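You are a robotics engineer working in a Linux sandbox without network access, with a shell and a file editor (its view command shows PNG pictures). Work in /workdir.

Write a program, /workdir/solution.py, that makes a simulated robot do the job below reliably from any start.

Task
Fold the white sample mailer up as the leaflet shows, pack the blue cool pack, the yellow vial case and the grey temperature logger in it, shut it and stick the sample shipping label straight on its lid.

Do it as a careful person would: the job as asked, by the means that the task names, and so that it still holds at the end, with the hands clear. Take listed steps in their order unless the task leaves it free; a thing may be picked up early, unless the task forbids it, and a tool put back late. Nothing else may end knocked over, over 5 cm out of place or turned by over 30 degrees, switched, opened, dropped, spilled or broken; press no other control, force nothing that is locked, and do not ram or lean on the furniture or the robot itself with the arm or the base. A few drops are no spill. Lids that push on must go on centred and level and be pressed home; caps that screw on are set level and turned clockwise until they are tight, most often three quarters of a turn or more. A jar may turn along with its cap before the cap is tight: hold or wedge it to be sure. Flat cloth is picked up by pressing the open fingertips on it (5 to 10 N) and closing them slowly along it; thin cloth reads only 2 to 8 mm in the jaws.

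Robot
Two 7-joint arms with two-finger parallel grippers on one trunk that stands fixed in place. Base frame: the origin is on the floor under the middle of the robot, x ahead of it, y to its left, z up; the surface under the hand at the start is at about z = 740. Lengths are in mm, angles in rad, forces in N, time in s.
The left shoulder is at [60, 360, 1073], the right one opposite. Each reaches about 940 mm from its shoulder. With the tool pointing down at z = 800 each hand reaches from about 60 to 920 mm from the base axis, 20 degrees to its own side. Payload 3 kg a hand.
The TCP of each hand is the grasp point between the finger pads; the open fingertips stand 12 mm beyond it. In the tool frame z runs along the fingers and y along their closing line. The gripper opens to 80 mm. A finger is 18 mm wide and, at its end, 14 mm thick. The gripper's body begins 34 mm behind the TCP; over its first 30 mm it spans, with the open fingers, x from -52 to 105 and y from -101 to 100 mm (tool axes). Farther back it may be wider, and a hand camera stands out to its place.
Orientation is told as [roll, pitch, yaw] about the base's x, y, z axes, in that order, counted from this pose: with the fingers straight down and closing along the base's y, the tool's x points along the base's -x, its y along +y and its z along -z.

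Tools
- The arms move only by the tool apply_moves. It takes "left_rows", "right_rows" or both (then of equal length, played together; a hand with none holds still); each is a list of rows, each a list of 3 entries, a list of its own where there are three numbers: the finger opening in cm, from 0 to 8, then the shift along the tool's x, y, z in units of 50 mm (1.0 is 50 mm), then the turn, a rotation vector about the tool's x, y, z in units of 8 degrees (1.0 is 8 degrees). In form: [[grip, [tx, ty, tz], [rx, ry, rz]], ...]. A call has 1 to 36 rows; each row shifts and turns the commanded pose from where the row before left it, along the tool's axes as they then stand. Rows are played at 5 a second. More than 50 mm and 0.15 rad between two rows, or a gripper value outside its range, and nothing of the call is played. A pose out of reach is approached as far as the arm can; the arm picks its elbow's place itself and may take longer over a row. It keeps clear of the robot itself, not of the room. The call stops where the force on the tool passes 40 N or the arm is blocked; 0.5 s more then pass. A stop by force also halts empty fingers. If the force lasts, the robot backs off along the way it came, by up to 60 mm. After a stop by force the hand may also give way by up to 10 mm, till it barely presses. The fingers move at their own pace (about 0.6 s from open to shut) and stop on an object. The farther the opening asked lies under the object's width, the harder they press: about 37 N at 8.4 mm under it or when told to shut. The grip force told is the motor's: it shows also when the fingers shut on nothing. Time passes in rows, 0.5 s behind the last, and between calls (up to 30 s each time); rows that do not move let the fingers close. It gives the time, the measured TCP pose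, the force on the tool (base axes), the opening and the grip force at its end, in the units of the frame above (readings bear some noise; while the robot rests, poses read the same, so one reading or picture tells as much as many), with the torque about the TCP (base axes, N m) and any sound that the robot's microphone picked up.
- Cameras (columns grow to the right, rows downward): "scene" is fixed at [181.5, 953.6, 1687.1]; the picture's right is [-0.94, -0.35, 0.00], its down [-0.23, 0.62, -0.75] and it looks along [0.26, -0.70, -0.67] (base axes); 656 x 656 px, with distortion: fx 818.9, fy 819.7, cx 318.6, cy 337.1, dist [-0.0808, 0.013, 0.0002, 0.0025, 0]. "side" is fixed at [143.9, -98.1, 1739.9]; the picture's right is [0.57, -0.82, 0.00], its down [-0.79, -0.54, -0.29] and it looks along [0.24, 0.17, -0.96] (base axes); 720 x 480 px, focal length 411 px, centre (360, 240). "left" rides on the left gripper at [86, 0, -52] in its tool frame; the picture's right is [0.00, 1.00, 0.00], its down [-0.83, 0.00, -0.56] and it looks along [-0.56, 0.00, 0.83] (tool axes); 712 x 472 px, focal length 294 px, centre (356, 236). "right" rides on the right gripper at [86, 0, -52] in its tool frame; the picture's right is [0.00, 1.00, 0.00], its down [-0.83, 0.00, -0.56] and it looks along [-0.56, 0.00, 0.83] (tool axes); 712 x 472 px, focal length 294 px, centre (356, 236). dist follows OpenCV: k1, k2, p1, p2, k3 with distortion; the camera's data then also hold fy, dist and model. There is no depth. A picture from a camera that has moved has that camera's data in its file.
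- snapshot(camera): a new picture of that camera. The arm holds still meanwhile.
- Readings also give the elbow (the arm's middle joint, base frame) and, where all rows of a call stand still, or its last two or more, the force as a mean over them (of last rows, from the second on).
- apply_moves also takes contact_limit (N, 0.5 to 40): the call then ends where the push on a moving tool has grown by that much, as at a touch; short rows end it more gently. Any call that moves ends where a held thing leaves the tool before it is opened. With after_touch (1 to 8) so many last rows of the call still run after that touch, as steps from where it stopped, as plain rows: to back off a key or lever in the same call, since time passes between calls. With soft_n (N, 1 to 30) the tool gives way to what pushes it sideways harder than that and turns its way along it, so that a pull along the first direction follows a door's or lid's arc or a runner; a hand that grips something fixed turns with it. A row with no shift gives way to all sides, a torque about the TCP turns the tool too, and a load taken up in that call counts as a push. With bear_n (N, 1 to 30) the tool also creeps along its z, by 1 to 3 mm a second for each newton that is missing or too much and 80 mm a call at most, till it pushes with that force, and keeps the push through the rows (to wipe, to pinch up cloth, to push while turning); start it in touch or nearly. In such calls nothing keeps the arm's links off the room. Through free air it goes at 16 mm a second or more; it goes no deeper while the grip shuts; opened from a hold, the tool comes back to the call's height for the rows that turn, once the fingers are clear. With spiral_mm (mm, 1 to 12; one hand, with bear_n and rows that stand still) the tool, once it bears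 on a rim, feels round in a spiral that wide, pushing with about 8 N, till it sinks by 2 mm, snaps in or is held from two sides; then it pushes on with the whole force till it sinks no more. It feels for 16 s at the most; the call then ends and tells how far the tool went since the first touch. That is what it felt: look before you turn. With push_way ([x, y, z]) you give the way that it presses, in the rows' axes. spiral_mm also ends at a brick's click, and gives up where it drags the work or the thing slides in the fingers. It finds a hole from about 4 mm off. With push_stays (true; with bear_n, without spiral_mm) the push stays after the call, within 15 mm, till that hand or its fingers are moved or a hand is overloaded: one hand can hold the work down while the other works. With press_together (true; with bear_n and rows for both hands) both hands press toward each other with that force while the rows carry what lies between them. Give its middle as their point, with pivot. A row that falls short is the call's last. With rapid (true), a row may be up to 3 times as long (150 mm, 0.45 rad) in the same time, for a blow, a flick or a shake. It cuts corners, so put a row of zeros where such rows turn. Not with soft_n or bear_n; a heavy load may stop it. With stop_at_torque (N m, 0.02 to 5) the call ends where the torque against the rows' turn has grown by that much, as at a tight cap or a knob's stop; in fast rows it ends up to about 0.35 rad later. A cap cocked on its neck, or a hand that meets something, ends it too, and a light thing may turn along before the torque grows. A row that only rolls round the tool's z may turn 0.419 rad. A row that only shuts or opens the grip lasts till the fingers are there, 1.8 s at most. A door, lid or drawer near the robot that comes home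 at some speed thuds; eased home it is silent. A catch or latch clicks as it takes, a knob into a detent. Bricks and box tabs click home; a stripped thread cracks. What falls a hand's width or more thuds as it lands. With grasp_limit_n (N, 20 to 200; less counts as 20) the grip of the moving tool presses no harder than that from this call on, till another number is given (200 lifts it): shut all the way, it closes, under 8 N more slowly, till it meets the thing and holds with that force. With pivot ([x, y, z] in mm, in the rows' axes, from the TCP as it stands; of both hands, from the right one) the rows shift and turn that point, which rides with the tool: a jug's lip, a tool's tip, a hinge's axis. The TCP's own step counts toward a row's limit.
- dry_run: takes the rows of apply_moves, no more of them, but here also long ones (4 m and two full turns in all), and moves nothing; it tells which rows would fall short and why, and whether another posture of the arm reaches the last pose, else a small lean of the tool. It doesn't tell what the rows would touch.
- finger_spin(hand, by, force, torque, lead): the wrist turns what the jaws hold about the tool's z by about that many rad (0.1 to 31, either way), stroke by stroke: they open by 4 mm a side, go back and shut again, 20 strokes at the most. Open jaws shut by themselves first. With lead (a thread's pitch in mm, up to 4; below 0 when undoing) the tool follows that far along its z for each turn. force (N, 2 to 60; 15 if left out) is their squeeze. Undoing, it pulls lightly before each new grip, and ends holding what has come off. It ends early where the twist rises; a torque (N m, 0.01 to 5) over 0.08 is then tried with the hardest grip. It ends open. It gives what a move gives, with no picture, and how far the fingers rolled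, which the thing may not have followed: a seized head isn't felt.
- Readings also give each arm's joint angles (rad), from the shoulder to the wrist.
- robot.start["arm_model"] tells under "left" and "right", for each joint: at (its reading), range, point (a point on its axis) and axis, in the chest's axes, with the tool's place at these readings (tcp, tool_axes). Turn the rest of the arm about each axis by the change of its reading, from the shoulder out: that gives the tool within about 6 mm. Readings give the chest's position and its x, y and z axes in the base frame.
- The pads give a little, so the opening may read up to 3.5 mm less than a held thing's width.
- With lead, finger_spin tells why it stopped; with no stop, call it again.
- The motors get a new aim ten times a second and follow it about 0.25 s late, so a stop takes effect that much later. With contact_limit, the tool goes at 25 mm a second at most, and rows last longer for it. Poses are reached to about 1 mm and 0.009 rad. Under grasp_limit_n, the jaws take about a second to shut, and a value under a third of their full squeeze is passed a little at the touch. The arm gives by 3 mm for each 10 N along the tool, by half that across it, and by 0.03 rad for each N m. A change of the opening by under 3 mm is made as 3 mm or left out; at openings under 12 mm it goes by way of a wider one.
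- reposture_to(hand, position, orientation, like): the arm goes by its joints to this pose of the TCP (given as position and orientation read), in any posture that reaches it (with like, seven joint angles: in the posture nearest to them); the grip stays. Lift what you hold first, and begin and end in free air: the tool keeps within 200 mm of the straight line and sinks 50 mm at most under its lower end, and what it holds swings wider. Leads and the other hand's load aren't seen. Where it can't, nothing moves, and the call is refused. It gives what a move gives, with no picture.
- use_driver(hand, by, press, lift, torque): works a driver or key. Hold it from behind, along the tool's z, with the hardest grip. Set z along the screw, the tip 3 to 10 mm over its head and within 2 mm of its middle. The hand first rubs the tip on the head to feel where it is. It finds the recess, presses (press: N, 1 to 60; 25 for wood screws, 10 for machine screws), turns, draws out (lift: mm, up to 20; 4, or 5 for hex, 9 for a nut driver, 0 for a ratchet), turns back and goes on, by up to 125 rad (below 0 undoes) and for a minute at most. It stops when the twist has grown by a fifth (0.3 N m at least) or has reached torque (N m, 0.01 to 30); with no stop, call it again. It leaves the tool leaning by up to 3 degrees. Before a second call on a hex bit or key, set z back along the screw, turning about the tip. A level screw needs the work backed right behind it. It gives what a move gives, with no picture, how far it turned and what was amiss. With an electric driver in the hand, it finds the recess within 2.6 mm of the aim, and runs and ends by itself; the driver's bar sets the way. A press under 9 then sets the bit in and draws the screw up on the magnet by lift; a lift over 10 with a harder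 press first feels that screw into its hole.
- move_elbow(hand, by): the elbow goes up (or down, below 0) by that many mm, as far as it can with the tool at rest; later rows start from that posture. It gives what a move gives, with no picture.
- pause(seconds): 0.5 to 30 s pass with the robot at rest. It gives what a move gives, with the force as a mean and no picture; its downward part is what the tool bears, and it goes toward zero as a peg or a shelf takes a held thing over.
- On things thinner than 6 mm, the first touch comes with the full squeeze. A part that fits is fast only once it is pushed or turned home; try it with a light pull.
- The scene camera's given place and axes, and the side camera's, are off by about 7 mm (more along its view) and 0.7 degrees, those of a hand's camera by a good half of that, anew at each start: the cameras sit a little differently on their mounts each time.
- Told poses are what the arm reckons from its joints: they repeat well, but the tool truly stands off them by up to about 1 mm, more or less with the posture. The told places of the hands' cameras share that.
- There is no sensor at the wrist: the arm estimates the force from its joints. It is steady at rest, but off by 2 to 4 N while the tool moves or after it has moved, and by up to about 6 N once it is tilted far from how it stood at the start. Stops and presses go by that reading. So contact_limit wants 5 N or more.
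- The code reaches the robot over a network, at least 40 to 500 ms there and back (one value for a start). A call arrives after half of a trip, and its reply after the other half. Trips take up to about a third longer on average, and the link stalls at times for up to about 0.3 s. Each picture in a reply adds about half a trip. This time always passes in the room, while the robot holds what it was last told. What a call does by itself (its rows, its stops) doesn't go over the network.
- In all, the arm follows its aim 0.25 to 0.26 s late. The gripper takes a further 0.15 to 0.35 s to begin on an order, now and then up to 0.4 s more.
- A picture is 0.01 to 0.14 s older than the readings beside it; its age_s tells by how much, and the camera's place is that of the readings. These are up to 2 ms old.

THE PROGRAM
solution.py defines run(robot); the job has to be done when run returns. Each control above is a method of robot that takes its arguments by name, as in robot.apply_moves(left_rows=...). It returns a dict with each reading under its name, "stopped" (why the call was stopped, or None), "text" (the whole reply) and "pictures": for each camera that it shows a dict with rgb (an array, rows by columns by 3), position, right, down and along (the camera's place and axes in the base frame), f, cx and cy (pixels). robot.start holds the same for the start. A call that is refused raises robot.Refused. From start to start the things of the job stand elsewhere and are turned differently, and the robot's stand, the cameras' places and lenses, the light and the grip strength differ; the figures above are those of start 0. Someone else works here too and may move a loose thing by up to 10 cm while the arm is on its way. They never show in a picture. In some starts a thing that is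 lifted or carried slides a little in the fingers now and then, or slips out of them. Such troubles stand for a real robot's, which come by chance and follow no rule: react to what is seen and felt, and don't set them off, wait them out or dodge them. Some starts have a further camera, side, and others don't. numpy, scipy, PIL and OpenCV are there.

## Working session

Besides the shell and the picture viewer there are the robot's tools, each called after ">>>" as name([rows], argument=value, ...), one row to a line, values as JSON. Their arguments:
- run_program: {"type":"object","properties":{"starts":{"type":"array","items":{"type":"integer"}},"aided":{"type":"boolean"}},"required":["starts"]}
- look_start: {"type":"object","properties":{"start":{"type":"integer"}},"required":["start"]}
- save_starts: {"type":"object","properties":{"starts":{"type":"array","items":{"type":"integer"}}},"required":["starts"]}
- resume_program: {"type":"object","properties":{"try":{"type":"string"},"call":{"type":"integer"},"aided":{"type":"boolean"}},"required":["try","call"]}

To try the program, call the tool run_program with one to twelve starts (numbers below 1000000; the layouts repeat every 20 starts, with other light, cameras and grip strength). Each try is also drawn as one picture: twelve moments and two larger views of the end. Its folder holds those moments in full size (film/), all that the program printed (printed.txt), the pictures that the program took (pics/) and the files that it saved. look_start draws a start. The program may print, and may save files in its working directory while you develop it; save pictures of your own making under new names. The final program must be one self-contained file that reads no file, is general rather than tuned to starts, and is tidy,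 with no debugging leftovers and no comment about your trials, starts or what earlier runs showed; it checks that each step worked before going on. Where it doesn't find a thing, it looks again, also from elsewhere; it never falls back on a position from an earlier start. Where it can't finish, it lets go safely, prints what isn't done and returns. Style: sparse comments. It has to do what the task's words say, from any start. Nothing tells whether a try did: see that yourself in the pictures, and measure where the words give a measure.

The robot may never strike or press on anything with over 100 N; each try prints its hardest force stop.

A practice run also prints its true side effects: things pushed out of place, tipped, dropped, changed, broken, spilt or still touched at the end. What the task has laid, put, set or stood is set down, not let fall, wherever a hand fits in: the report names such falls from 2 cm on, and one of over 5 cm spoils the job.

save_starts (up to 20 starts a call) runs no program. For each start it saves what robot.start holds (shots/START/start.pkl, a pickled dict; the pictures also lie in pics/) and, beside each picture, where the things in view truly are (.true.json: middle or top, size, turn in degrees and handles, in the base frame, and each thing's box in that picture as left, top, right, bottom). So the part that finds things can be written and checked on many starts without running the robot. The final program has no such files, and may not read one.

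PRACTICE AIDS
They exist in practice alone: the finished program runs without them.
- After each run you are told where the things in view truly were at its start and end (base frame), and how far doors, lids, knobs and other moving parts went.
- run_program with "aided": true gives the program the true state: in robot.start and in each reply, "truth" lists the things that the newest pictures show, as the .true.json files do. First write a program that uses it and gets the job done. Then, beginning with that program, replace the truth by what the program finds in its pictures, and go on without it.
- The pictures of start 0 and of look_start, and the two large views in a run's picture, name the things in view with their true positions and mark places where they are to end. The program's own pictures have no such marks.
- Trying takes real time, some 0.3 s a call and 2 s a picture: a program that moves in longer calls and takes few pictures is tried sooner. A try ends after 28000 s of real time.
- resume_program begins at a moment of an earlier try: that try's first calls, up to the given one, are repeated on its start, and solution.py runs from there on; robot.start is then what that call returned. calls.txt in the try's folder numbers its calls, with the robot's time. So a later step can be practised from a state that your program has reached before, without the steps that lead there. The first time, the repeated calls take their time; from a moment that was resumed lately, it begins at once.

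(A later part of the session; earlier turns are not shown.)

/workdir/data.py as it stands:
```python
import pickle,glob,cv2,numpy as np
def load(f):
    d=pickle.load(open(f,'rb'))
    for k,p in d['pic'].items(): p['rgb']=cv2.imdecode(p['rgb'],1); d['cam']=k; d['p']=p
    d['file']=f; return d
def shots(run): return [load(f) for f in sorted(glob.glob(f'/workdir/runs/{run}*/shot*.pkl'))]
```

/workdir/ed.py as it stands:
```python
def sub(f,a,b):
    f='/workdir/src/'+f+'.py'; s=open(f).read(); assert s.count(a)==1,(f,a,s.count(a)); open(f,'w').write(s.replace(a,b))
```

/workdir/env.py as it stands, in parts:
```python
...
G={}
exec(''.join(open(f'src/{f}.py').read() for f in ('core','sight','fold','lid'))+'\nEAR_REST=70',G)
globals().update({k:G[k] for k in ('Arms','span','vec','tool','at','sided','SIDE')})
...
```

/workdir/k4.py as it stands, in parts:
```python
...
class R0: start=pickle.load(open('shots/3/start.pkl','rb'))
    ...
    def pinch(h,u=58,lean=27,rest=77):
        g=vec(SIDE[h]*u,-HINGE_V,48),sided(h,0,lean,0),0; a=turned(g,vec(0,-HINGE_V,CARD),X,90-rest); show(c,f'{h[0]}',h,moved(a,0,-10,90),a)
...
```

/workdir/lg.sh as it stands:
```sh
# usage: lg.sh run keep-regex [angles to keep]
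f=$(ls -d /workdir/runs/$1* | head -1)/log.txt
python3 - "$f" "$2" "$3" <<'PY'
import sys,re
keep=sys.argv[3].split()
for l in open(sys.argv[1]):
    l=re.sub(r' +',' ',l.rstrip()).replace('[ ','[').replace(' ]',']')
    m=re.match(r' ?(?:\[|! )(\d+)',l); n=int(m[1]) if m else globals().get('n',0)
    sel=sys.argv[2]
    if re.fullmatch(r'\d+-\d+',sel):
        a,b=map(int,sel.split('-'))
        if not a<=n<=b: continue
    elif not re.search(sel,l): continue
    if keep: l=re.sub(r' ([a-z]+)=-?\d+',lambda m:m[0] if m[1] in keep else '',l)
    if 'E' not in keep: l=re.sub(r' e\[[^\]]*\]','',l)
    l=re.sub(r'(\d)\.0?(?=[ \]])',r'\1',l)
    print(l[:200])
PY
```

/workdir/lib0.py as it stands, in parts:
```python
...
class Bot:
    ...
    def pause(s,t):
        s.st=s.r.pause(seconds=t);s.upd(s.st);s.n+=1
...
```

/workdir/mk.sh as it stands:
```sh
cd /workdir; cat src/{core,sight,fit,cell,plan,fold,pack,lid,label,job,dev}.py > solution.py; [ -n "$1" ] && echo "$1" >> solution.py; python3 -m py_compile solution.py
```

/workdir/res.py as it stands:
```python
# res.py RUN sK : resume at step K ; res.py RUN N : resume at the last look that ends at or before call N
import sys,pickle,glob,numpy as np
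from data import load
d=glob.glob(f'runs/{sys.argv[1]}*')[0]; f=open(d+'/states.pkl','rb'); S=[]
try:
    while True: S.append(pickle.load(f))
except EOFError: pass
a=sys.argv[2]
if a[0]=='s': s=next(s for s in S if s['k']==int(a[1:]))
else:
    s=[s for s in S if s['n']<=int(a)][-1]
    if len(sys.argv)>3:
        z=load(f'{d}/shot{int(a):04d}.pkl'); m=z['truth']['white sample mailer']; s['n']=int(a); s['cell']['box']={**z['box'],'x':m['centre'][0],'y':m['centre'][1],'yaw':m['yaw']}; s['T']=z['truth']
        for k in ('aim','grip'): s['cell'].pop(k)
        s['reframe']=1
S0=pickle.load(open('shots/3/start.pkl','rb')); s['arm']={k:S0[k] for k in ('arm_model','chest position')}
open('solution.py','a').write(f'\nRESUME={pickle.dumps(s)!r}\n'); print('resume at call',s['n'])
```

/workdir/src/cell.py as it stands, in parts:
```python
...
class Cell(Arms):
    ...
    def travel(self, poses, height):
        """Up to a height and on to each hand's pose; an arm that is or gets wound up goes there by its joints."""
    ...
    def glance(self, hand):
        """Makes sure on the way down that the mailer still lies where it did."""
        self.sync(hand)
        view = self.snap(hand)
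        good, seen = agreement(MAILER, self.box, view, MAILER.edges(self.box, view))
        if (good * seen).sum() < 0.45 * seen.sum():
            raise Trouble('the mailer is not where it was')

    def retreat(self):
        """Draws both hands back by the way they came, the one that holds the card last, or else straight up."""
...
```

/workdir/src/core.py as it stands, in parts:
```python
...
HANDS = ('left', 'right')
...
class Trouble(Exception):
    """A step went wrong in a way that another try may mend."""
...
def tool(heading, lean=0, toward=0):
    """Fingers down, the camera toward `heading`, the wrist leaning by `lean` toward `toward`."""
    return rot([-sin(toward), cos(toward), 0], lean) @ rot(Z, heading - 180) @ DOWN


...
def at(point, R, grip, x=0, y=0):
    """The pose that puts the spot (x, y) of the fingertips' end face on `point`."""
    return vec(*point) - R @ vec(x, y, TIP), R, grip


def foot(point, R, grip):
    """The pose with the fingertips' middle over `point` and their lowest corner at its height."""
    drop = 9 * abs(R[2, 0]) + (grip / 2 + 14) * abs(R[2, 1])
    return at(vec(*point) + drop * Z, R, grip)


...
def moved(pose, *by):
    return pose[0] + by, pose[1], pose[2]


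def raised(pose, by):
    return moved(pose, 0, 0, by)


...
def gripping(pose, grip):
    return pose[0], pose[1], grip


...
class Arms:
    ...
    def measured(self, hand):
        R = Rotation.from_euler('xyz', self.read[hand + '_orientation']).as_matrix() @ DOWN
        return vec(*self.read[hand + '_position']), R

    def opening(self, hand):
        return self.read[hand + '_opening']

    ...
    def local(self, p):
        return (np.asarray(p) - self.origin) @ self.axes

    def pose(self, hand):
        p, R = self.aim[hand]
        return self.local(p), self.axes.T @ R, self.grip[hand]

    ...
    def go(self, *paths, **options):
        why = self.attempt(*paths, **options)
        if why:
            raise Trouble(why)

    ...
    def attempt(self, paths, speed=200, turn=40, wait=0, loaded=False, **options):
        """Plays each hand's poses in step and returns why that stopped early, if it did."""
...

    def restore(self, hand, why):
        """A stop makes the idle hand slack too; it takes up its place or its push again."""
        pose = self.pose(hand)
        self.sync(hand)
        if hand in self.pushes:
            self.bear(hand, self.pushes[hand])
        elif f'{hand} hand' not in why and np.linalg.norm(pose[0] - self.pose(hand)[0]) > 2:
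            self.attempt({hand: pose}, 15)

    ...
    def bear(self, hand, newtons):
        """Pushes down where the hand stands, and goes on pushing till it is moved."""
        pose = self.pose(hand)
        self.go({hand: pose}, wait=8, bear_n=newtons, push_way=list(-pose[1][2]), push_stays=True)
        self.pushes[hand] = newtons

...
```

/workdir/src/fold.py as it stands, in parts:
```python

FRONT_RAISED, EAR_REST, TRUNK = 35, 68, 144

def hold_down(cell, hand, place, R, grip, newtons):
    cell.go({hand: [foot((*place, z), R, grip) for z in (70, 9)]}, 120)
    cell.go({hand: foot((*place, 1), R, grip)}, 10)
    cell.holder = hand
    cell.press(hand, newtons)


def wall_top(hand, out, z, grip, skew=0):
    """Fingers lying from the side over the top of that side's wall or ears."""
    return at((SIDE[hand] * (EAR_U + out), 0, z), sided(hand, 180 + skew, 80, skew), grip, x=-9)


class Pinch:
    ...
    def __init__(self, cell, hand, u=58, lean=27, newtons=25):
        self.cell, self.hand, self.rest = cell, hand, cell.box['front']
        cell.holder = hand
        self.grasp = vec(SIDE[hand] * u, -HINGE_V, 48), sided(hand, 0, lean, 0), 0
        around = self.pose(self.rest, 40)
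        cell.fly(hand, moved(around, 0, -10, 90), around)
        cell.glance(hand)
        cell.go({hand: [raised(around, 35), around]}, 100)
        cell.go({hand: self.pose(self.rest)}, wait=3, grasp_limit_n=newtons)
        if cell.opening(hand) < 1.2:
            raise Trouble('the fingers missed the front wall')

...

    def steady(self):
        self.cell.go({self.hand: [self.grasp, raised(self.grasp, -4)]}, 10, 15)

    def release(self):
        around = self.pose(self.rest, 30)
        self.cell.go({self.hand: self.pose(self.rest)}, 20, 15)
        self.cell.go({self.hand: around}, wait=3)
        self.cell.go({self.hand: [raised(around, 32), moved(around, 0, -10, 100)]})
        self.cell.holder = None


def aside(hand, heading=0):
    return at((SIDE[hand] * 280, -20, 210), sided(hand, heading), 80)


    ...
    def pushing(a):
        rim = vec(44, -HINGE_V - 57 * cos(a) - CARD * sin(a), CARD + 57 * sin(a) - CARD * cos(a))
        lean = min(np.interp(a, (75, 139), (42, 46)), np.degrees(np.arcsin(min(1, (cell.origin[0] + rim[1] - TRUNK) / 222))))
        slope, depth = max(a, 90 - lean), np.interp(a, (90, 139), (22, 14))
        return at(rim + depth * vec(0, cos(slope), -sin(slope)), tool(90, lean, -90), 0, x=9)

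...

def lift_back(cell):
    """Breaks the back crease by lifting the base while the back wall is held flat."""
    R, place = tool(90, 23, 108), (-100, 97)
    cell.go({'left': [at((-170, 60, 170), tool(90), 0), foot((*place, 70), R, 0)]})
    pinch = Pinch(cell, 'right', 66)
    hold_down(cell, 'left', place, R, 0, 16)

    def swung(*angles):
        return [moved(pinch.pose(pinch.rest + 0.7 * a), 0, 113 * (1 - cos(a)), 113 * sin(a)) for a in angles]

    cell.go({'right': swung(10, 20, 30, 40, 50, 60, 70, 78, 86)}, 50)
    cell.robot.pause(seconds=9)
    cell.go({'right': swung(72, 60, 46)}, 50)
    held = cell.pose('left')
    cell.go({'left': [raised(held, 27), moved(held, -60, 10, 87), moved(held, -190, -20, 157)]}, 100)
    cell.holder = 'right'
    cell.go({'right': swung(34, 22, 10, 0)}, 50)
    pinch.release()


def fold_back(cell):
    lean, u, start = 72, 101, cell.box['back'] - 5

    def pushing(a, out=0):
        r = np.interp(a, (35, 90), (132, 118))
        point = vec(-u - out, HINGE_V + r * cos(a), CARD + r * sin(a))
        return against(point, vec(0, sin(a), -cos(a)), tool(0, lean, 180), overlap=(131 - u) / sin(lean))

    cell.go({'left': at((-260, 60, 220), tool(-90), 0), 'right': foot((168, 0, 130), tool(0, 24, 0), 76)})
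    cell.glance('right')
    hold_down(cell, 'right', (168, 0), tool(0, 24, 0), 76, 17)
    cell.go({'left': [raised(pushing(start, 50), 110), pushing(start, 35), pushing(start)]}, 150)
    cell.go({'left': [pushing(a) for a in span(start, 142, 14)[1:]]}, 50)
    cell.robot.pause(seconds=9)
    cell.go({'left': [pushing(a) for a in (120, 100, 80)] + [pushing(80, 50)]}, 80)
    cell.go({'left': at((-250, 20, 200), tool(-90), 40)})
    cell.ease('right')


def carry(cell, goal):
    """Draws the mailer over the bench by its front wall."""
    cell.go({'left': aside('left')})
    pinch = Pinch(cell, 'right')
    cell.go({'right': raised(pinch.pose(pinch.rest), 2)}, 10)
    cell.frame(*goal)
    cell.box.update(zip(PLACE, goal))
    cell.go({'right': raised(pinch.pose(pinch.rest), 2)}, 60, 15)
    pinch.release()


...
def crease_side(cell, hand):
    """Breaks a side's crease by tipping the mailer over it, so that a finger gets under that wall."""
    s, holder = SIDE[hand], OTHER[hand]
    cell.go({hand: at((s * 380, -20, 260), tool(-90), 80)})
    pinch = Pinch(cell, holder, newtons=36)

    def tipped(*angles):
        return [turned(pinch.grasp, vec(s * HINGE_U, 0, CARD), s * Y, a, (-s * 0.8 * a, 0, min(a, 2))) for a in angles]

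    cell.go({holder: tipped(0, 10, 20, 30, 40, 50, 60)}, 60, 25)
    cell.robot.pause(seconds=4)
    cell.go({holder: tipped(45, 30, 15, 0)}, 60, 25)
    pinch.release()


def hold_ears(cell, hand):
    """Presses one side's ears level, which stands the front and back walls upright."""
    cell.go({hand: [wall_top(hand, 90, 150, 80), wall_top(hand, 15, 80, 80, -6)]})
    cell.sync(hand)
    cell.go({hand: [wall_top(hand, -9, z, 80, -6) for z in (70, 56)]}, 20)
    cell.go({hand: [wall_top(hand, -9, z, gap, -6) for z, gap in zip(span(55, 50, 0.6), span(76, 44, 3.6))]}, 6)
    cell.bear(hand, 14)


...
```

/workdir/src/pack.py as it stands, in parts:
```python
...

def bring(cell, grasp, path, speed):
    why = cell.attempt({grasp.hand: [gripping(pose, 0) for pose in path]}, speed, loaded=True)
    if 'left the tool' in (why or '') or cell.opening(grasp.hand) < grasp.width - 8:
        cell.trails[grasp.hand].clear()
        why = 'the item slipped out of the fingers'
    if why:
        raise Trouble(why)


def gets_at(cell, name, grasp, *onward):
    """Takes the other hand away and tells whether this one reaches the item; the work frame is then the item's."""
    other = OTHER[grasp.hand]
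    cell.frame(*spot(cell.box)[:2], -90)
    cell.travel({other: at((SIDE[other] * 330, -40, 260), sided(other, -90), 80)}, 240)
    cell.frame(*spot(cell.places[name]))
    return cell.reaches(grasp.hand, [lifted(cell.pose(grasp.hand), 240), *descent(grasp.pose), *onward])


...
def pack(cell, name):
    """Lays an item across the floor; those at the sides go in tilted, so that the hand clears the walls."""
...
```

View /workdir/runs/084_start103/film.png

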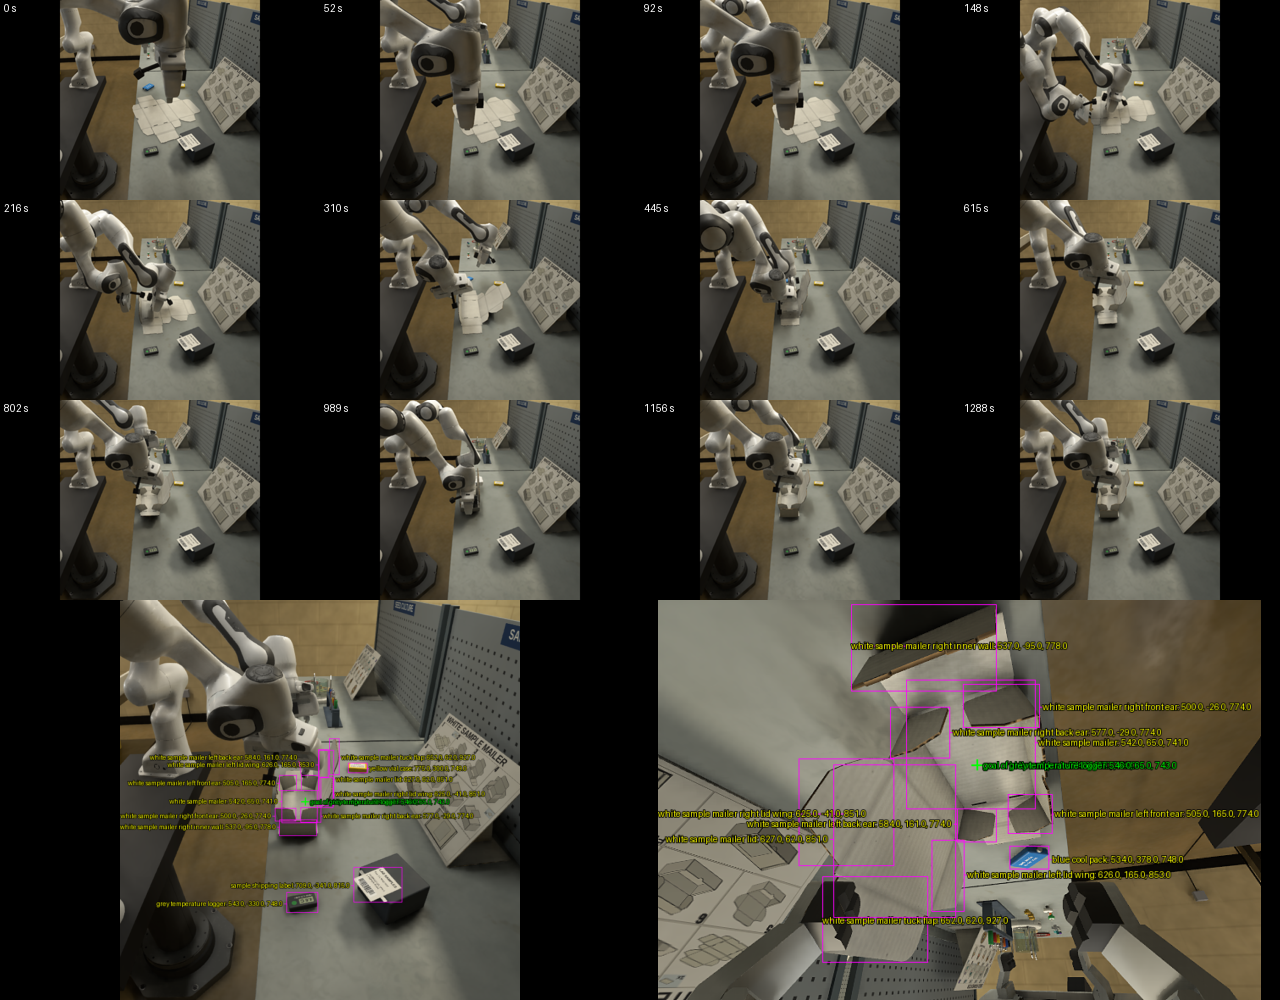

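```bash
cd /workdir; for r in 084_start100 084_start101 084_start102 081_start65 081_start67 081_start72; do ./lg.sh $r "hold_ears" "fw bw" | tail -2 | cut -c1-120; ./lg.sh $r "bear" "fw bw" | head -1 | cut -c1-120; done; ./lg.sh 084_start102 "STEP 10|take|fingers|#" "x" | head -12; grep -h "not where\|missed\|slipped" runs/0[6-8]*/log.txt | sort | uniq -c
```

```text
[287 hold_ears:1126] l[-91.8 -1.3 70.1] F[-4 0 9] g80 | box [1.8 -0.7 1] y-0.2 t0 bw=71 fw=74
[288 hold_ears:1127] l[-92.7 -1.2 64.7] F[-4 -1 10] g44 | box [1.8 -0.7 1] y-0.2 t0 bw=89 fw=89
[289 bear:323] l[-92.6 -1 64.2] F[-4 -1 14] g43 | box [1.8 -0.7 1] y-0.2 t0 bw=89 fw=90
[221 hold_ears:1126] l[-91.4 -1.1 69.5] F[1 2 8] g80 | box [0.6 1 2] y0.4 t0 bw=71 fw=77
[222 hold_ears:1127] l[-92.1 -1.5 64.3] F[0 0 10] g44 | box [0.6 1 1] y0.4 t0 bw=90 fw=89
[223 bear:323] l[-92.1 -1.5 63.9] F[0 0 14] g44 | box [0.6 1 1] y0.4 t0 bw=90 fw=89
[258 hold_ears:1126] l[-91.7 -0.7 70.1] F[-6 1 7] g80 | box [0.1 -0.3 2] y-0.3 t0 bw=71 fw=77
[259 hold_ears:1127] l[-91.7 -0.6 64.8] F[-6 1 10] g43 | box [0.1 -0.3 1] y-0.3 t0 bw=89 fw=88
[260 bear:323] l[-91.7 -0.2 64.6] F[-5 2 14] g43 | box [0.1 -0.3 1] y-0.3 t0 bw=89 fw=88
[239 hold_ears:1108] l[-91.9 -1.1 69.6] F[1 -3 6] g80 | box [-0.8 -0.1 2] y-0.1 t0 bw=71 fw=77
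[240 hold_ears:1109] l[-92.5 -1.3 64.6] F[0 -3 8] g44 | box [-0.8 -0.1 1] y-0.1 t0 bw=90 fw=89
[241 bear:312] l[-92.5 -0.8 64.2] F[0 -3 14] g43 | box [-0.8 -0.1 1] y-0.1 t0 bw=90 fw=90
[251 hold_ears:1108] l[-92 -1.1 69.8] F[2 -2 6] g80 | box [0.6 0.3 1] y-0.2 t0 bw=72 fw=77
[252 hold_ears:1109] l[-92.5 -0.6 64.9] F[-1 -3 6] g44 | box [0.6 0.3 1] y-0.2 t0 bw=89 fw=89
[253 bear:312] l[-92.5 -0.4 64.2] F[0 -3 14] g44 | box [0.6 0.3 1] y-0.2 t0 bw=89 fw=90
[274 hold_ears:1108] l[-92 -1.6 69.7] F[2 -5 5] g80 | box [-1.7 0.4 2] y0.6 t0 bw=72 fw=77
[275 hold_ears:1109] l[-92.5 -1 64.5] F[2 -4 11] g44 | box [-1.7 0.4 1] y-0.4 t0 bw=90 fw=90
[276 bear:312] l[-92.5 -1 64.4] F[2 -2 14] g44 | box [-1.7 0.4 1] y-0.4 t0 bw=90 fw=90
[20 take:1221] l[-13.4 0 239.3] F[0 1 -1] g72 | box [-180.2 -194.8 1] y-99.3 t0
[22 take:1224] l[-14 0.5 118.8] F[1 1 0] g80 | box [-180.2 -194.8 1] y-99.3 t0
[24 take:1230] l[-13.3 0.2 54.7] F[0 2 0] g72 | box [-181.6 -192 1] y-99.4 t0
[25 take:1231] l[-13.6 0.4 19.4] F[0 1 0] g72 | box [-181.6 -192 1] y-99.4 t0
[26 take:1232] l[-13.6 0.4 19.5] F[0 1 0] g50 | box [-181.6 -192 1] y-99.4 t0
 # after cool pack: [49.3 87.4 8] y-0 t0 vial case: [-115.3 113.2 9] y-6 t0 logger: [-104 -674.9 8] y-117 t0 label: [-5 -552.8 75] y-106 t0
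STEP 10 packing the cool pack call 331
[334 take:1221] l[-14 1.1 238.5] F[-1 0 0] g72 | box [-187.8 -282.1 1] y-81.4 t0
[336 take:1224] l[-14.4 -0 118.8] F[0 1 -1] g80 | box [-187.8 -282.1 1] y-81.4 t0
[338 take:1230] l[-14.2 0 54.2] F[1 1 -2] g72 | box [-189.3 -280.8 1] y-81.6 t0
[339 take:1231] l[-14 0.1 19.3] F[0 0 -1] g72 | box [-189.3 -280.8 1] y-81.6 t0
[340 take:1232] l[-14 0.2 19.3] F[0 0 0] g0 | box [-189.3 -280.8 1] y-81.6 t0
      1 folding the right ears: the mailer is not where it was
      1 packing the cool pack: the cool pack is not where it was
      1 packing the cool pack: the fingers missed the cool pack
      2 packing the vial case: the fingers missed the vial case
      2 packing the vial case: the item slipped out of the fingers
```

```bash
cd /workdir; diff old/src_078/fold.py src/fold.py; ./lg.sh 084_start101 "52-66" "fw"
```

```text
21c21
<     def __init__(self, cell, hand, u=58, lean=27):
---
>     def __init__(self, cell, hand, u=58, lean=27, newtons=25):
29c29
<         cell.go({hand: self.pose(self.rest)}, wait=3, grasp_limit_n=25)
---
>         cell.go({hand: self.pose(self.rest)}, wait=3, grasp_limit_n=newtons)
62c62
<     cell.go({'right': at((200, -60, 170), tool(90), 0), 'left': at((-170, 30, 170), tool(90), 0)})
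---
>     cell.go({'right': at((120, -50, 170), tool(90), 0), 'left': at((-170, 30, 170), tool(90), 0)})
64c64
<     cell.go({'right': [moved(under(-125, 50), 106, 0, 0), under(-121, 30)]}, 100)
---
>     cell.go({'right': [at((60, -110, 70), tool(90), 0), under(-121, 30)]}, 100)
75c75
<     cell.go({'right': [pushing(a) for a in (115, 95, 65)] + [moved(pushing(65), 110, -10, 60)]}, 60)
---
>     cell.go({'right': [pushing(a) for a in (115, 95, 65)] + [at((60, -95, 75), tool(90), 0), at((120, -70, 110), tool(90), 0)]}, 60)
163c163
<     pinch = Pinch(cell, holder)
---
>     pinch = Pinch(cell, holder, newtons=36)
[52 press:332] l[0.6 -17.8 17.3] F[0 -1 14] g0 | box [0.7 1.6 1] y0.2 t0
[53 press:332] l[0.6 -17.7 17.2] F[-1 -2 17] g0 | box [0.7 1.6 1] y0.2 t0
[54 fold_front:1016] l[1.3 -14.7 17.4] F[1 4 15] g0 r[43.6 -107.6 10.7] F[1 0 2] g0 | box [0.7 4.6 1] y1.2 t0 fw=24
[55 ease:335] l[0.1 -18.9 35] F[2 2 0] g0 | box [0.7 2.6 1] y1.2 t0 fw=24
[56 hold_down:955] l[-0.2 15.1 23.4] F[1 1 3] g0 | box [0.7 2.6 2] y1.2 t0 fw=24
[57 hold_down:956] l[0.2 15.2 17.5] F[0 0 6] g0 | box [0.7 2.6 1] y1.2 t0 fw=24
[58 press:332] l[0.5 15.6 17.3] F[-1 -1 14] g0 | box [0.7 2.6 1] y1.2 t0 fw=24
[59 press:332] l[0.5 15.6 17.2] F[-2 -2 17] g0 | box [0.7 2.6 1] y1.2 t0 fw=24
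[60 fold_front:1021] l[1.3 18.1 17.3] F[2 5 15] g0 r[43.4 -40.5 33.6] F[0 -6 1] g0 | box [1.7 5.6 1] y2.2 t0 fw=131
[61 fold_front:1022] l[1.3 18.1 17.3] F[2 5 14] g0 | box [1.7 5.6 1] y2.2 t0 fw=132
 ! 62 right hand OOR: row 12 (row 12: the arm would meet the other arm; short by 9 mm and 0.122 rad)
[62 fold_front:1023] l[1.2 17.9 17.3] F[1 4 15] g0 r[56.7 -92.5 76.3] F[0 0 0] g0 | box [1.7 5.6 1] y2.2 t0 fw=78
folding the front wall: out of reach, approached as far as the arm can: row 12 (row 12: the arm would meet the other arm; short by 9 mm and 0.122 rad)
 ! 63 right hand OOR: row 1 (row 1: the arm would meet the other arm; short by 6 mm and 0.087 rad)
[63 back_out:262] l[1.2 17.9 17.3] F[1 4 15] g0 r[56.7 -92.5 76.1] F[0 0 0] g0 | box [1.7 5.6 1] y2.2 t0 fw=78
[64 back_out:262] l[1.2 17.9 17.3] F[1 4 15] g0 r[56.7 -92.5 76.1] F[0 0 0] g0 | box [1.7 5.6 1] y2.2 t0 fw=78
[65 back_out:262] l[1.2 17.8 17.3] F[1 3 16] g0 r[54.2 -90.7 67.7] F[0 -1 0] g0 | box [1.7 5.6 1] y2.2 t0 fw=78
[66 back_out:262] l[1.2 17.8 17.3] F[2 4 14] g0 r[51.6 -89.4 59.6] F[1 -1 1] g0 | box [1.7 5.6 1] y2.2 t0 fw=78
```

```bash
cd /workdir; python3 - <<'E'
from ed import sub
sub('core','''    def restore(self, hand, why):''','''    def bring(self, hand, path, least, *pace):
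        """Moves what a hand grips; if that slips out, the hand is not to go back down on it."""
        why = 'left the tool' if self.opening(hand) < least else self.attempt({hand: [gripping(pose, 0) for pose in path]}, *pace, loaded=True)
        if 'left the tool' in (why or '') or self.opening(hand) < least:
            self.trails[hand].clear()
            why = 'the load slipped out of the fingers'
        if why:
            raise Trouble(why)

    def dwell(self, seconds):
        self.read = self.robot.pause(seconds=seconds)

    def restore(self, hand, why):''')
s=open('src/pack.py').read()
i,j=s.index('def bring('),s.index('def gets_at(')
s=s[:i]+'''def bring(cell, grasp, path, speed):
    cell.bring(grasp.hand, path, grasp.width - 8, speed)


'''+s[j:]
open('src/pack.py','w').write(s)
import re
for f in ('fold','lid'):
    s=open(f'src/{f}.py').read(); s=re.sub(r'cell\.robot\.pause\(seconds=(\d+)\)',r'cell.dwell(\1)',s); open(f'src/{f}.py','w').write(s)
sub('fold','''[at((60, -95, 75), tool(90), 0), at((120, -70, 110), tool(90), 0)]}, 60)''','''[moved(pushing(65), 20, -5, 55)]}, 60)''')
sub('fold','''if cell.opening(hand) < 1.2:''','''if cell.opening(hand) < PINCHED:''')
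sub('fold','''FRONT_RAISED, EAR_REST, TRUNK = 35, 68, 144''','''FRONT_RAISED, EAR_REST, TRUNK, PINCHED = 35, 68, 144, 1.2''')
sub('fold','''    def steady(self):''','''    def bring(self, path, *pace):
        self.cell.bring(self.hand, path, PINCHED, *pace)

    def steady(self):''')
sub('fold','''    cell.go({'right': swung(10, 20, 30, 40, 50, 60, 70, 78, 86)}, 50)
    cell.dwell(9)
    cell.go({'right': swung(72, 60, 46)}, 50)
    held = cell.pose('left')
    cell.go({'left': [raised(held, 27), moved(held, -60, 10, 87), moved(held, -190, -20, 157)]}, 100)
    cell.holder = 'right'
    cell.go({'right': swung(34, 22, 10, 0)}, 50)
    pinch.release()
''','''    try:
        pinch.bring(swung(10, 20, 30, 40, 50, 60, 70, 78, 86), 50)
        cell.dwell(9)
        pinch.bring(swung(72, 60, 46), 50)
        held = cell.pose('left')
        cell.go({'left': [raised(held, 27), moved(held, -60, 10, 87), moved(held, -190, -20, 157)]}, 100)
        cell.holder = 'right'
        pinch.bring(swung(34, 22, 10, 0), 50)
    except Trouble:
        cell.retreat()
        cell.travel({h: aside(h) for h in HANDS}, 220)
        hold_flat(cell)
        raise
    pinch.release()
''')
sub('fold','''def lift_back(cell):''','''def hold_flat(cell):
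    """Holds the right side panel down, which also rocks a tilted mailer back onto its base."""
    cell.go({'right': foot((168, 0, 130), tool(0, 24, 0), 76)})
    hold_down(cell, 'right', (168, 0), tool(0, 24, 0), 76, 17)


def lift_back(cell):''')
sub('fold','''    cell.go({'left': at((-260, 60, 220), tool(-90), 0), 'right': foot((168, 0, 130), tool(0, 24, 0), 76)})
    cell.glance('right')
    hold_down(cell, 'right', (168, 0), tool(0, 24, 0), 76, 17)
''','''    cell.go({'left': at((-260, 60, 220), tool(-90), 0), 'right': foot((168, 0, 130), tool(0, 24, 0), 76)})
    cell.glance('right')
    hold_flat(cell)
''')
sub('fold','''    cell.go({'right': raised(pinch.pose(pinch.rest), 2)}, 60, 15)''','''    pinch.bring([raised(pinch.pose(pinch.rest), 2)], 60, 15)''')
sub('fold','''    cell.go({holder: tipped(0, 10, 20, 30, 40, 50, 60)}, 60, 25)
    cell.dwell(4)
    cell.go({holder: tipped(45, 30, 15, 0)}, 60, 25)''','''    pinch.bring(tipped(0, 10, 20, 30, 40, 50, 60), 60, 25)
    cell.dwell(4)
    pinch.bring(tipped(45, 30, 15, 0), 60, 25)''')
sub('fold','''    cell.bear(hand, 14)
''','''    for newtons in (14, 22, 29):
        cell.bear(hand, newtons)
        if cell.pose(hand)[0][2] < 65.2:
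            break
''')
E
bash mk.sh "STOP=8"; python3 res.py 084_start103 s7
```

```text
resume at call 326
```

>>> resume_program(try="084_start103", call=326, aided=true)

```text
start 103: the program ran to its end; ended at 1277 s after 173 calls; force stops 3, the hardest at 45 N; side effects: none; picture: runs/085_start103/film.png
truly, at the start (base frame, mm): white sample mailer middle [574.0, -62.0, 741.0], turned -72.0 degrees; blue cool pack middle [537.0, 258.0, 748.0], turned -130.0 degrees; white sample mailer inside top [578.0, -61.0, 743.0], turned -72.0 degrees; yellow vial case middle [781.0, 265.0, 749.0], turned 170.0 degrees; grey temperature logger middle [543.0, -330.0, 748.0], turned -169.0 degrees; sample shipping label middle [709.0, -341.0, 815.0], turned -67.0 degrees; white sample mailer left inner wall middle [515.0, 115.0, 741.0], turned to 0.0 degrees (shut 90.0, open 0.0); label feeder middle [748.0, -325.0, 777.0], turned -67.0 degrees; white sample mailer left wall top middle [525.0, 85.0, 741.0], turned to 0.0 degrees (shut 90.0, open 0.0); white sample mailer left outer wall middle [536.0, 54.0, 741.0], turned to -0.0 degrees (shut 90.0, open 0.0); white sample mailer left back ear middle [618.0, 74.0, 741.0], turned to 0.0 degrees (shut 90.0, open 0.0); white sample mailer right inner wall middle [633.0, -239.0, 741.0], turned to 0.0 degrees (shut 90.0, open 0.0); white sample mailer left front ear middle [458.0, 20.0, 741.0], turned to -0.0 degrees (shut 90.0, open 0.0); white sample mailer right wall top middle [623.0, -209.0, 741.0], turned to 0.0 degrees (shut 90.0, open 0.0); white sample mailer right front ear middle [531.0, -197.0, 741.0], turned to -0.0 degrees (shut 90.0, open 0.0); white sample mailer right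 outer wall middle [613.0, -178.0, 741.0], turned to -0.0 degrees (shut 90.0, open 0.0)
truly, at the end (base frame, mm): white sample mailer middle [543.0, 62.0, 741.0], turned -90.0 degrees; blue cool pack middle [534.0, 378.0, 748.0], turned -130.0 degrees; white sample mailer inside top [547.0, 62.0, 743.0], turned -90.0 degrees; yellow vial case middle [775.0, 300.0, 749.0], turned 170.0 degrees; grey temperature logger middle [543.0, -330.0, 748.0], turned -169.0 degrees; sample shipping label middle [709.0, -341.0, 815.0], turned -67.0 degrees; white sample mailer left lid wing middle [628.0, 164.0, 852.0], turned to 14.6 degrees (shut 90.0, open 0.0); white sample mailer right lid wing middle [632.0, -42.0, 850.0], turned to -1.2 degrees (shut 90.0, open 0.0); white sample mailer right inner wall middle [542.0, -81.0, 789.0], turned to 91.1 degrees (shut 90.0, open 0.0); white sample mailer right front ear middle [495.0, -30.0, 777.0], turned to 84.3 degrees (shut 90.0, open 0.0); white sample mailer left front ear middle [495.0, 162.0, 777.0], turned to 67.5 degrees (shut 90.0, open 0.0); white sample mailer right wall top middle [542.0, -90.0, 761.0], turned to 5.1 degrees (shut 90.0, open 0.0); white sample mailer right back ear middle [581.0, -30.0, 774.0], turned to 85.9 degrees (shut 90.0, open 0.0); white sample mailer left back ear middle [583.0, 160.0, 774.0], turned to 70.7 degrees (shut 90.0, open 0.0); white sample mailer tuck flap middle [660.0, 61.0, 925.0], turned to -0.0 degrees (shut 90.0, open 0.0); white sample mailer right outer wall middle [542.0, -59.0, 751.0], turned to 18.4 degrees (shut 90.0, open 0.0)
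truly, parts that move: white sample mailer left inner wall turns from 90 (shut) to 0 (open) degrees: 0 at the start, -0.3 to 1 on the way, 1 at the end; white sample mailer left wall top turns from 90 (shut) to 0 (open) degrees: 0 at the start, -0.5 to 1.2 on the way, 1.1 at the end; white sample mailer left outer wall turns from 90 (shut) to 0 (open) degrees: -0 at the start, -0 to 22.4 on the way, 4.7 at the end; white sample mailer left back ear turns from 90 (shut) to 0 (open) degrees: 0 at the start, -2.2 to 143.3 on the way, 70.7 at the end; white sample mailer right inner wall turns from 90 (shut) to 0 (open) degrees: 0 at the start, 0 to 152.2 on the way, 91.1 at the end; white sample mailer left front ear turns from 90 (shut) to 0 (open) degrees: -0 at the start, -0 to 143.7 on the way, 67.5 at the end; white sample mailer right wall top turns from 90 (shut) to 0 (open) degrees: 0 at the start, -40.1 to 83.5 on the way, 5.1 at the end; white sample mailer right front ear turns from 90 (shut) to 0 (open) degrees: -0 at the start, -0 to 144.5 on the way, 84.3 at the end
GIVEUP locking the right wall locking the right wall failed 4 times
```

```bash
cd /workdir; ./lg.sh 085_start103 "326-348" "fw bw row rwt riw rfe rbe lfe lbe" | cut -c1-190; for r in 084_start101; do ./lg.sh $r "220-234" "fw bw row rwt riw rfe rbe lfe lbe"| cut -c1-190; done
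```

```text
[327 roll_side:1177] r[279.4 -19.5 222.3] F[0 -1 -1] g80 | box [0.5 1 1] y0.2 t0 lbe=84 lfe=74 riw=1 rwt=1
[328 hold_ears:1151] l[-116.1 -1.6 91.6] F[-2 4 4] g80 | box [0.5 1 1] y0.2 t0 bw=68 fw=62 lbe=84 lfe=74
[329 hold_ears:1153] l[-91.9 -0.5 70.2] F[-2 2 9] g80 | box [0.5 1 2] y0.2 t0 bw=68 fw=62 lbe=87 lfe=74 rbe=85
[330 hold_ears:1154] l[-91.9 0.4 66.6] F[-4 0 17] g43 | box [0.5 1 1] y0.2 t0 bw=85 fw=81 lbe=90 lfe=68
[331 bear:335] l[-91.8 0.3 66.7] F[-3 1 14] g44 | box [0.5 1 1] y0.2 t0 bw=85 fw=80 lbe=90 lfe=69
[332 bear:335] l[-91.8 1.1 66.7] F[-4 0 22] g43 | box [0.5 1 1] y0.2 t0 bw=84 fw=81 lbe=90 lfe=69
[333 bear:335] l[-91.9 2.2 66.2] F[-5 0 30] g43 | box [0.5 1 1] y0.2 t0 bw=84 fw=82 lbe=90 lfe=69
[334 roll_side:1181] l[-91.9 2 66.2] F[-5 1 31] g43 r[287.2 -7.8 125.1] F[-1 -1 0] g80 | box [0.5 1 1] y0.2 t0 bw=84 fw=82 lbe=90 lfe=69 riw=1
[335 roll_side:1183] l[-91.8 2 66.2] F[-4 2 30] g43 r[267.7 -8.5 35.1] F[1 -1 0] g80 | box [0.5 1 1] y0.2 t0 bw=84 fw=82 lbe=90 lfe=69 riw=1 rwt=1
[336 roll_side:1184] l[-91.7 1.9 66.2] F[-4 2 30] g43 r[148.3 -8.9 120.9] F[1 -1 -1] g80 | box [0.5 1 2] y0.2 t0 lbe=91 lfe=69 rfe=89 riw=5 row=86 rwt=6
[337 roll_side:1185] l[-91.5 2.3 66.1] F[-4 3 29] g42 r[103.9 -9.7 46.1] F[-2 -1 3] g80 | box [0.5 1 1] y0.2 t0 lbe=91 lfe=69 rbe=90 rfe=92 riw=58 row=90 rwt=83
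[338 roll_side:1187] l[-91.5 2.2 66.1] F[-4 3 29] g43 r[80.9 -9.7 45.9] F[1 1 3] g32 | box [0.5 1 1] y0.2 t0 lbe=91 lfe=69 rbe=89 rfe=90 riw=59 row=88 rwt=84
[339 roll_side:1190] l[-91.5 2.2 66.1] F[-4 3 29] g43 r[78.6 -9.8 30.7] F[-2 0 1] g36 | box [0.5 1 1] y0.2 t0 lbe=91 lfe=69 rbe=89 rfe=89 riw=66 row=88 rwt=83
 ! 340 stopped in row 7 (right hand): the held thing left the tool; the commanded pose is now the measured one
[340 roll_side:1190] l[-91.5 2.1 66] F[-4 3 29] g43 r[83.9 -10.4 32] F[-3 0 -2] g24 | box [0.5 1 1] y0.2 t0 lbe=92 lfe=69 rbe=89 rfe=89 riw=78 row=89 rwt=83
[341 bear:335] l[-91.4 2.1 66] F[-4 3 29] g43 | box [0.5 1 1] y0.2 t0 lbe=92 lfe=69 rbe=89 rfe=89 riw=78 row=89 rwt=83
[342 roll_side:1190] l[-91.4 2.1 66] F[-4 3 29] g43 r[83.7 -8.3 32.2] F[-2 -2 -1] g24 | box [0.5 1 1] y0.2 t0 lbe=92 lfe=69 rbe=89 rfe=89 riw=78 row=89 rwt=83
[343 roll_side:1190] l[-90.7 1.8 65.2] F[-3 4 29] g43 r[88.6 -8.1 33.7] F[-7 1 -1] g9 | box [-0.5 2 2] y-0.8 t0 lbe=94 lfe=69 rbe=90 rfe=90 riw=111 row=90 rwt=69
[344 roll_side:1190] l[-90.4 1.8 65.2] F[-2 4 28] g43 r[89 -7.8 33.3] F[-2 -5 12] g9 | box [-0.5 2 1] y-0.8 t0 lbe=94 lfe=69 rbe=90 rfe=90 riw=111 row=90 rwt=69
[345 roll_side:1190] l[-90.5 1.8 65.2] F[-2 5 28] g43 r[88.9 -7.8 33.3] F[2 -10 26] g9 | box [-0.5 2 1] y-0.8 t0 lbe=94 lfe=69 rbe=90 rfe=90 riw=111 row=90 rwt=69
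[346 roll_side:1190] l[-90.6 1.9 65.1] F[-2 3 29] g43 r[88.8 -7.9 33.5] F[-1 0 0] g18 | box [-0.5 2 2] y-0.8 t0 lbe=94 lfe=69 rbe=89 rfe=89 riw=104 row=89 rwt=69
 ! 347 stopped in row 2 (right hand): the force on the tool passed its limit at 40 N
[347 roll_side:1190] l[-90.2 1.9 66.2] F[-2 2 6] g44 r[89.2 -7.1 29.1] F[0 0 0] g18 | box [-0.5 2 1] y-0.8 t0 lbe=94 lfe=69 rbe=90 rfe=89 riw=104 row=90 rwt=71
[348 bear:335] l[-90.2 3.9 65.5] F[-2 0 30] g43 | box [-0.5 2 2] y-0.8 t0 lbe=94 lfe=69 rbe=89 rfe=89 riw=103 row=89 rwt=71
[220 hold_ears:1124] l[-115.7 -1.8 90.5] F[1 3 0] g80 | box [0.6 1 1] y0.4 t0 bw=71 fw=77 lbe=84 lfe=85
[221 hold_ears:1126] l[-91.4 -1.1 69.5] F[1 2 8] g80 | box [0.6 1 2] y0.4 t0 bw=71 fw=77 lbe=86 lfe=85
[222 hold_ears:1127] l[-92.1 -1.5 64.3] F[0 0 10] g44 | box [0.6 1 1] y0.4 t0 bw=90 fw=89 lbe=88 lfe=79
[223 bear:323] l[-92.1 -1.5 63.9] F[0 0 14] g44 | box [0.6 1 1] y0.4 t0 bw=90 fw=89 lbe=89 lfe=79
[224 roll_side:1151] l[-91.9 -1.3 63.8] F[0 0 14] g44 r[287 -9.2 128.1] F[0 1 1] g80 | box [0.6 1 1] y0.4 t0 bw=90 fw=90 lbe=89 lfe=80 riw=1
[225 roll_side:1153] l[-91.9 -1.3 63.8] F[0 -1 15] g44 r[268.2 -8.4 35.7] F[0 0 1] g80 | box [0.6 1 1] y0.4 t0 bw=90 fw=90 lbe=90 lfe=80 riw=1 rwt=1
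[226 roll_side:1154] l[-91.6 -1.3 63.8] F[0 0 14] g44 r[149.3 -8.9 121.3] F[1 1 -1] g80 | box [0.6 1 2] y0.4 t0 lbe=90 lfe=80 rfe=89 riw=5 row=85 rwt=6
[227 roll_side:1155] l[-91.6 -1.2 63.8] F[1 0 14] g44 r[104 -9.1 46.4] F[-2 0 3] g80 | box [0.6 1 1] y0.4 t0 lbe=90 lfe=81 rbe=90 rfe=90 riw=39 row=90 rwt=99
[228 roll_side:1157] l[-91.4 -1.2 63.8] F[2 1 14] g44 r[80.3 -9.1 45.7] F[1 1 2] g32 | box [0.6 1 1] y0.4 t0 lbe=90 lfe=81 rbe=90 rfe=90 riw=42 row=90 rwt=98
[229 roll_side:1160] l[-91.4 -1.2 63.8] F[1 0 14] g44 r[79.2 -9 31.2] F[-2 1 2] g36 | box [0.6 1 1] y0.4 t0 lbe=90 lfe=81 rbe=90 rfe=90 riw=50 row=89 rwt=98
 ! 230 stopped in row 6 (right hand): the held thing left the tool; the commanded pose is now the measured one
[230 roll_side:1160] l[-91.4 -0.9 63.8] F[2 1 13] g44 r[83.4 -9 33] F[-2 1 0] g24 | box [-0.3 2 1] y0.4 t0 lbe=92 lfe=83 rbe=90 rfe=89 riw=62 row=89 rwt=98
[231 bear:323] l[-91.4 -0.9 63.6] F[2 1 16] g44 | box [-0.3 2 1] y0.4 t0 lbe=92 lfe=83 rbe=90 rfe=89 riw=62 row=89 rwt=98
[232 roll_side:1160] l[-91.3 -0.9 63.7] F[3 1 13] g44 r[83.9 -8.3 32.8] F[-2 -1 2] g24 | box [0.7 2 1] y0.4 t0 lbe=92 lfe=82 rbe=90 rfe=89 riw=62 row=89 rwt=98
[233 roll_side:1160] l[-91 -1 63.8] F[4 1 13] g44 r[90.7 -7.6 34.8] F[-3 0 2] g9 | box [0.7 2 1] y0.4 t0 lbe=91 lfe=81 rbe=90 rfe=90 riw=110 row=90 rwt=70
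[234 roll_side:1160] l[-91 -1 63.7] F[3 2 14] g44 r[90.7 -7.6 34.8] F[0 -5 18] g9 | box [0.7 2 1] y0.4 t0 lbe=91 lfe=81 rbe=90 rfe=90 riw=110 row=90 rwt=70
```

```bash
cd /workdir; python3 - <<'E'
from ed import sub
sub('fold','''    for newtons in (14, 22, 29):
        cell.bear(hand, newtons)
        if cell.pose(hand)[0][2] < 65.2:
            break
''','''    for gap in (38, 32):
        if cell.local(cell.measured(hand)[0])[2] > 65.3:
            cell.go({hand: wall_top(hand, -9, 50, gap, -6)}, wait=3)
    cell.bear(hand, 14)
''')
E
cat > x2.py <<'E'
def job(job=job):
    for s in job(): yield s._replace(tries=1) if 'locking' in s.name else s
STOP=8
E
bash mk.sh "$(cat x2.py)"; python3 res.py 084_start103 s7
```

```text
resume at call 326
```

>>> resume_program(try="084_start103", call=326, aided=true)

```text
start 103: the program ran to its end; ended at 927 s after 44 calls; force stops 0; side effects: none; picture: runs/086_start103/film.png
truly, at the start (base frame, mm): white sample mailer middle [574.0, -62.0, 741.0], turned -72.0 degrees; blue cool pack middle [537.0, 258.0, 748.0], turned -130.0 degrees; white sample mailer inside top [578.0, -61.0, 743.0], turned -72.0 degrees; yellow vial case middle [781.0, 265.0, 749.0], turned 170.0 degrees; grey temperature logger middle [543.0, -330.0, 748.0], turned -169.0 degrees; sample shipping label middle [709.0, -341.0, 815.0], turned -67.0 degrees; white sample mailer left inner wall middle [515.0, 115.0, 741.0], turned to 0.0 degrees (shut 90.0, open 0.0); label feeder middle [748.0, -325.0, 777.0], turned -67.0 degrees; white sample mailer left wall top middle [525.0, 85.0, 741.0], turned to 0.0 degrees (shut 90.0, open 0.0); white sample mailer left outer wall middle [536.0, 54.0, 741.0], turned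 to -0.0 degrees (shut 90.0, open 0.0); white sample mailer left back ear middle [618.0, 74.0, 741.0], turned to 0.0 degrees (shut 90.0, open 0.0); white sample mailer right inner wall middle [633.0, -239.0, 741.0], turned to 0.0 degrees (shut 90.0, open 0.0); white sample mailer left front ear middle [458.0, 20.0, 741.0], turned to -0.0 degrees (shut 90.0, open 0.0); white sample mailer right wall top middle [623.0, -209.0, 741.0], turned to 0.0 degrees (shut 90.0, open 0.0); white sample mailer right front ear middle [531.0, -197.0, 741.0], turned to -0.0 degrees (shut 90.0, open 0.0); white sample mailer right outer wall middle [613.0, -178.0, 741.0], turned to -0.0 degrees (shut 90.0, open 0.0)
truly, at the end (base frame, mm): white sample mailer middle [544.0, 57.0, 741.0], turned -90.0 degrees; blue cool pack middle [534.0, 378.0, 748.0], turned -130.0 degrees; white sample mailer inside top [548.0, 57.0, 743.0], turned -90.0 degrees; yellow vial case middle [775.0, 300.0, 749.0], turned 170.0 degrees; grey temperature logger middle [543.0, -330.0, 748.0], turned -169.0 degrees; sample shipping label middle [709.0, -341.0, 815.0], turned -67.0 degrees; white sample mailer right lid wing middle [624.0, -46.0, 853.0], turned to -0.1 degrees (shut 90.0, open 0.0); white sample mailer left lid wing middle [623.0, 160.0, 853.0], turned to 1.2 degrees (shut 90.0, open 0.0); white sample mailer right inner wall middle [544.0, -46.0, 804.0], turned to 66.7 degrees (shut 90.0, open 0.0); white sample mailer right wall top middle [544.0, -72.0, 790.0], turned to 40.4 degrees (shut 90.0, open 0.0); white sample mailer tuck flap middle [640.0, 57.0, 931.0], turned to -0.0 degrees (shut 90.0, open 0.0); white sample mailer right front ear middle [506.0, -35.0, 774.0], turned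 to 84.4 degrees (shut 90.0, open 0.0); white sample mailer left front ear middle [504.0, 156.0, 774.0], turned to 67.3 degrees (shut 90.0, open 0.0); white sample mailer right outer wall middle [544.0, -55.0, 764.0], turned to 51.6 degrees (shut 90.0, open 0.0); white sample mailer right back ear middle [582.0, -35.0, 774.0], turned to 86.1 degrees (shut 90.0, open 0.0); white sample mailer left back ear middle [582.0, 152.0, 773.0], turned to 77.9 degrees (shut 90.0, open 0.0)
truly, parts that move: white sample mailer left inner wall turns from 90 (shut) to 0 (open) degrees: 0 at the start, 0 to 0.8 on the way, 0.8 at the end; white sample mailer left wall top turns from 90 (shut) to 0 (open) degrees: 0 at the start, 0 to 1.1 on the way, 1 at the end; white sample mailer left outer wall turns from 90 (shut) to 0 (open) degrees: -0 at the start, -0 to 1.4 on the way, 0.8 at the end; white sample mailer left back ear turns from 90 (shut) to 0 (open) degrees: 0 at the start, 0 to 89.6 on the way, 77.9 at the end; white sample mailer right inner wall turns from 90 (shut) to 0 (open) degrees: 0 at the start, 0 to 114.8 on the way, 66.7 at the end; white sample mailer left front ear turns from 90 (shut) to 0 (open) degrees: -0 at the start, -0 to 73.5 on the way, 67.3 at the end; white sample mailer right wall top turns from 90 (shut) to 0 (open) degrees: 0 at the start, 0 to 72 on the way, 40.4 at the end; white sample mailer right front ear turns from 90 (shut) to 0 (open) degrees: -0 at the start, -0 to 92.5 on the way, 84.4 at the end
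GIVEUP locking the right wall locking the right wall failed 1 times
```

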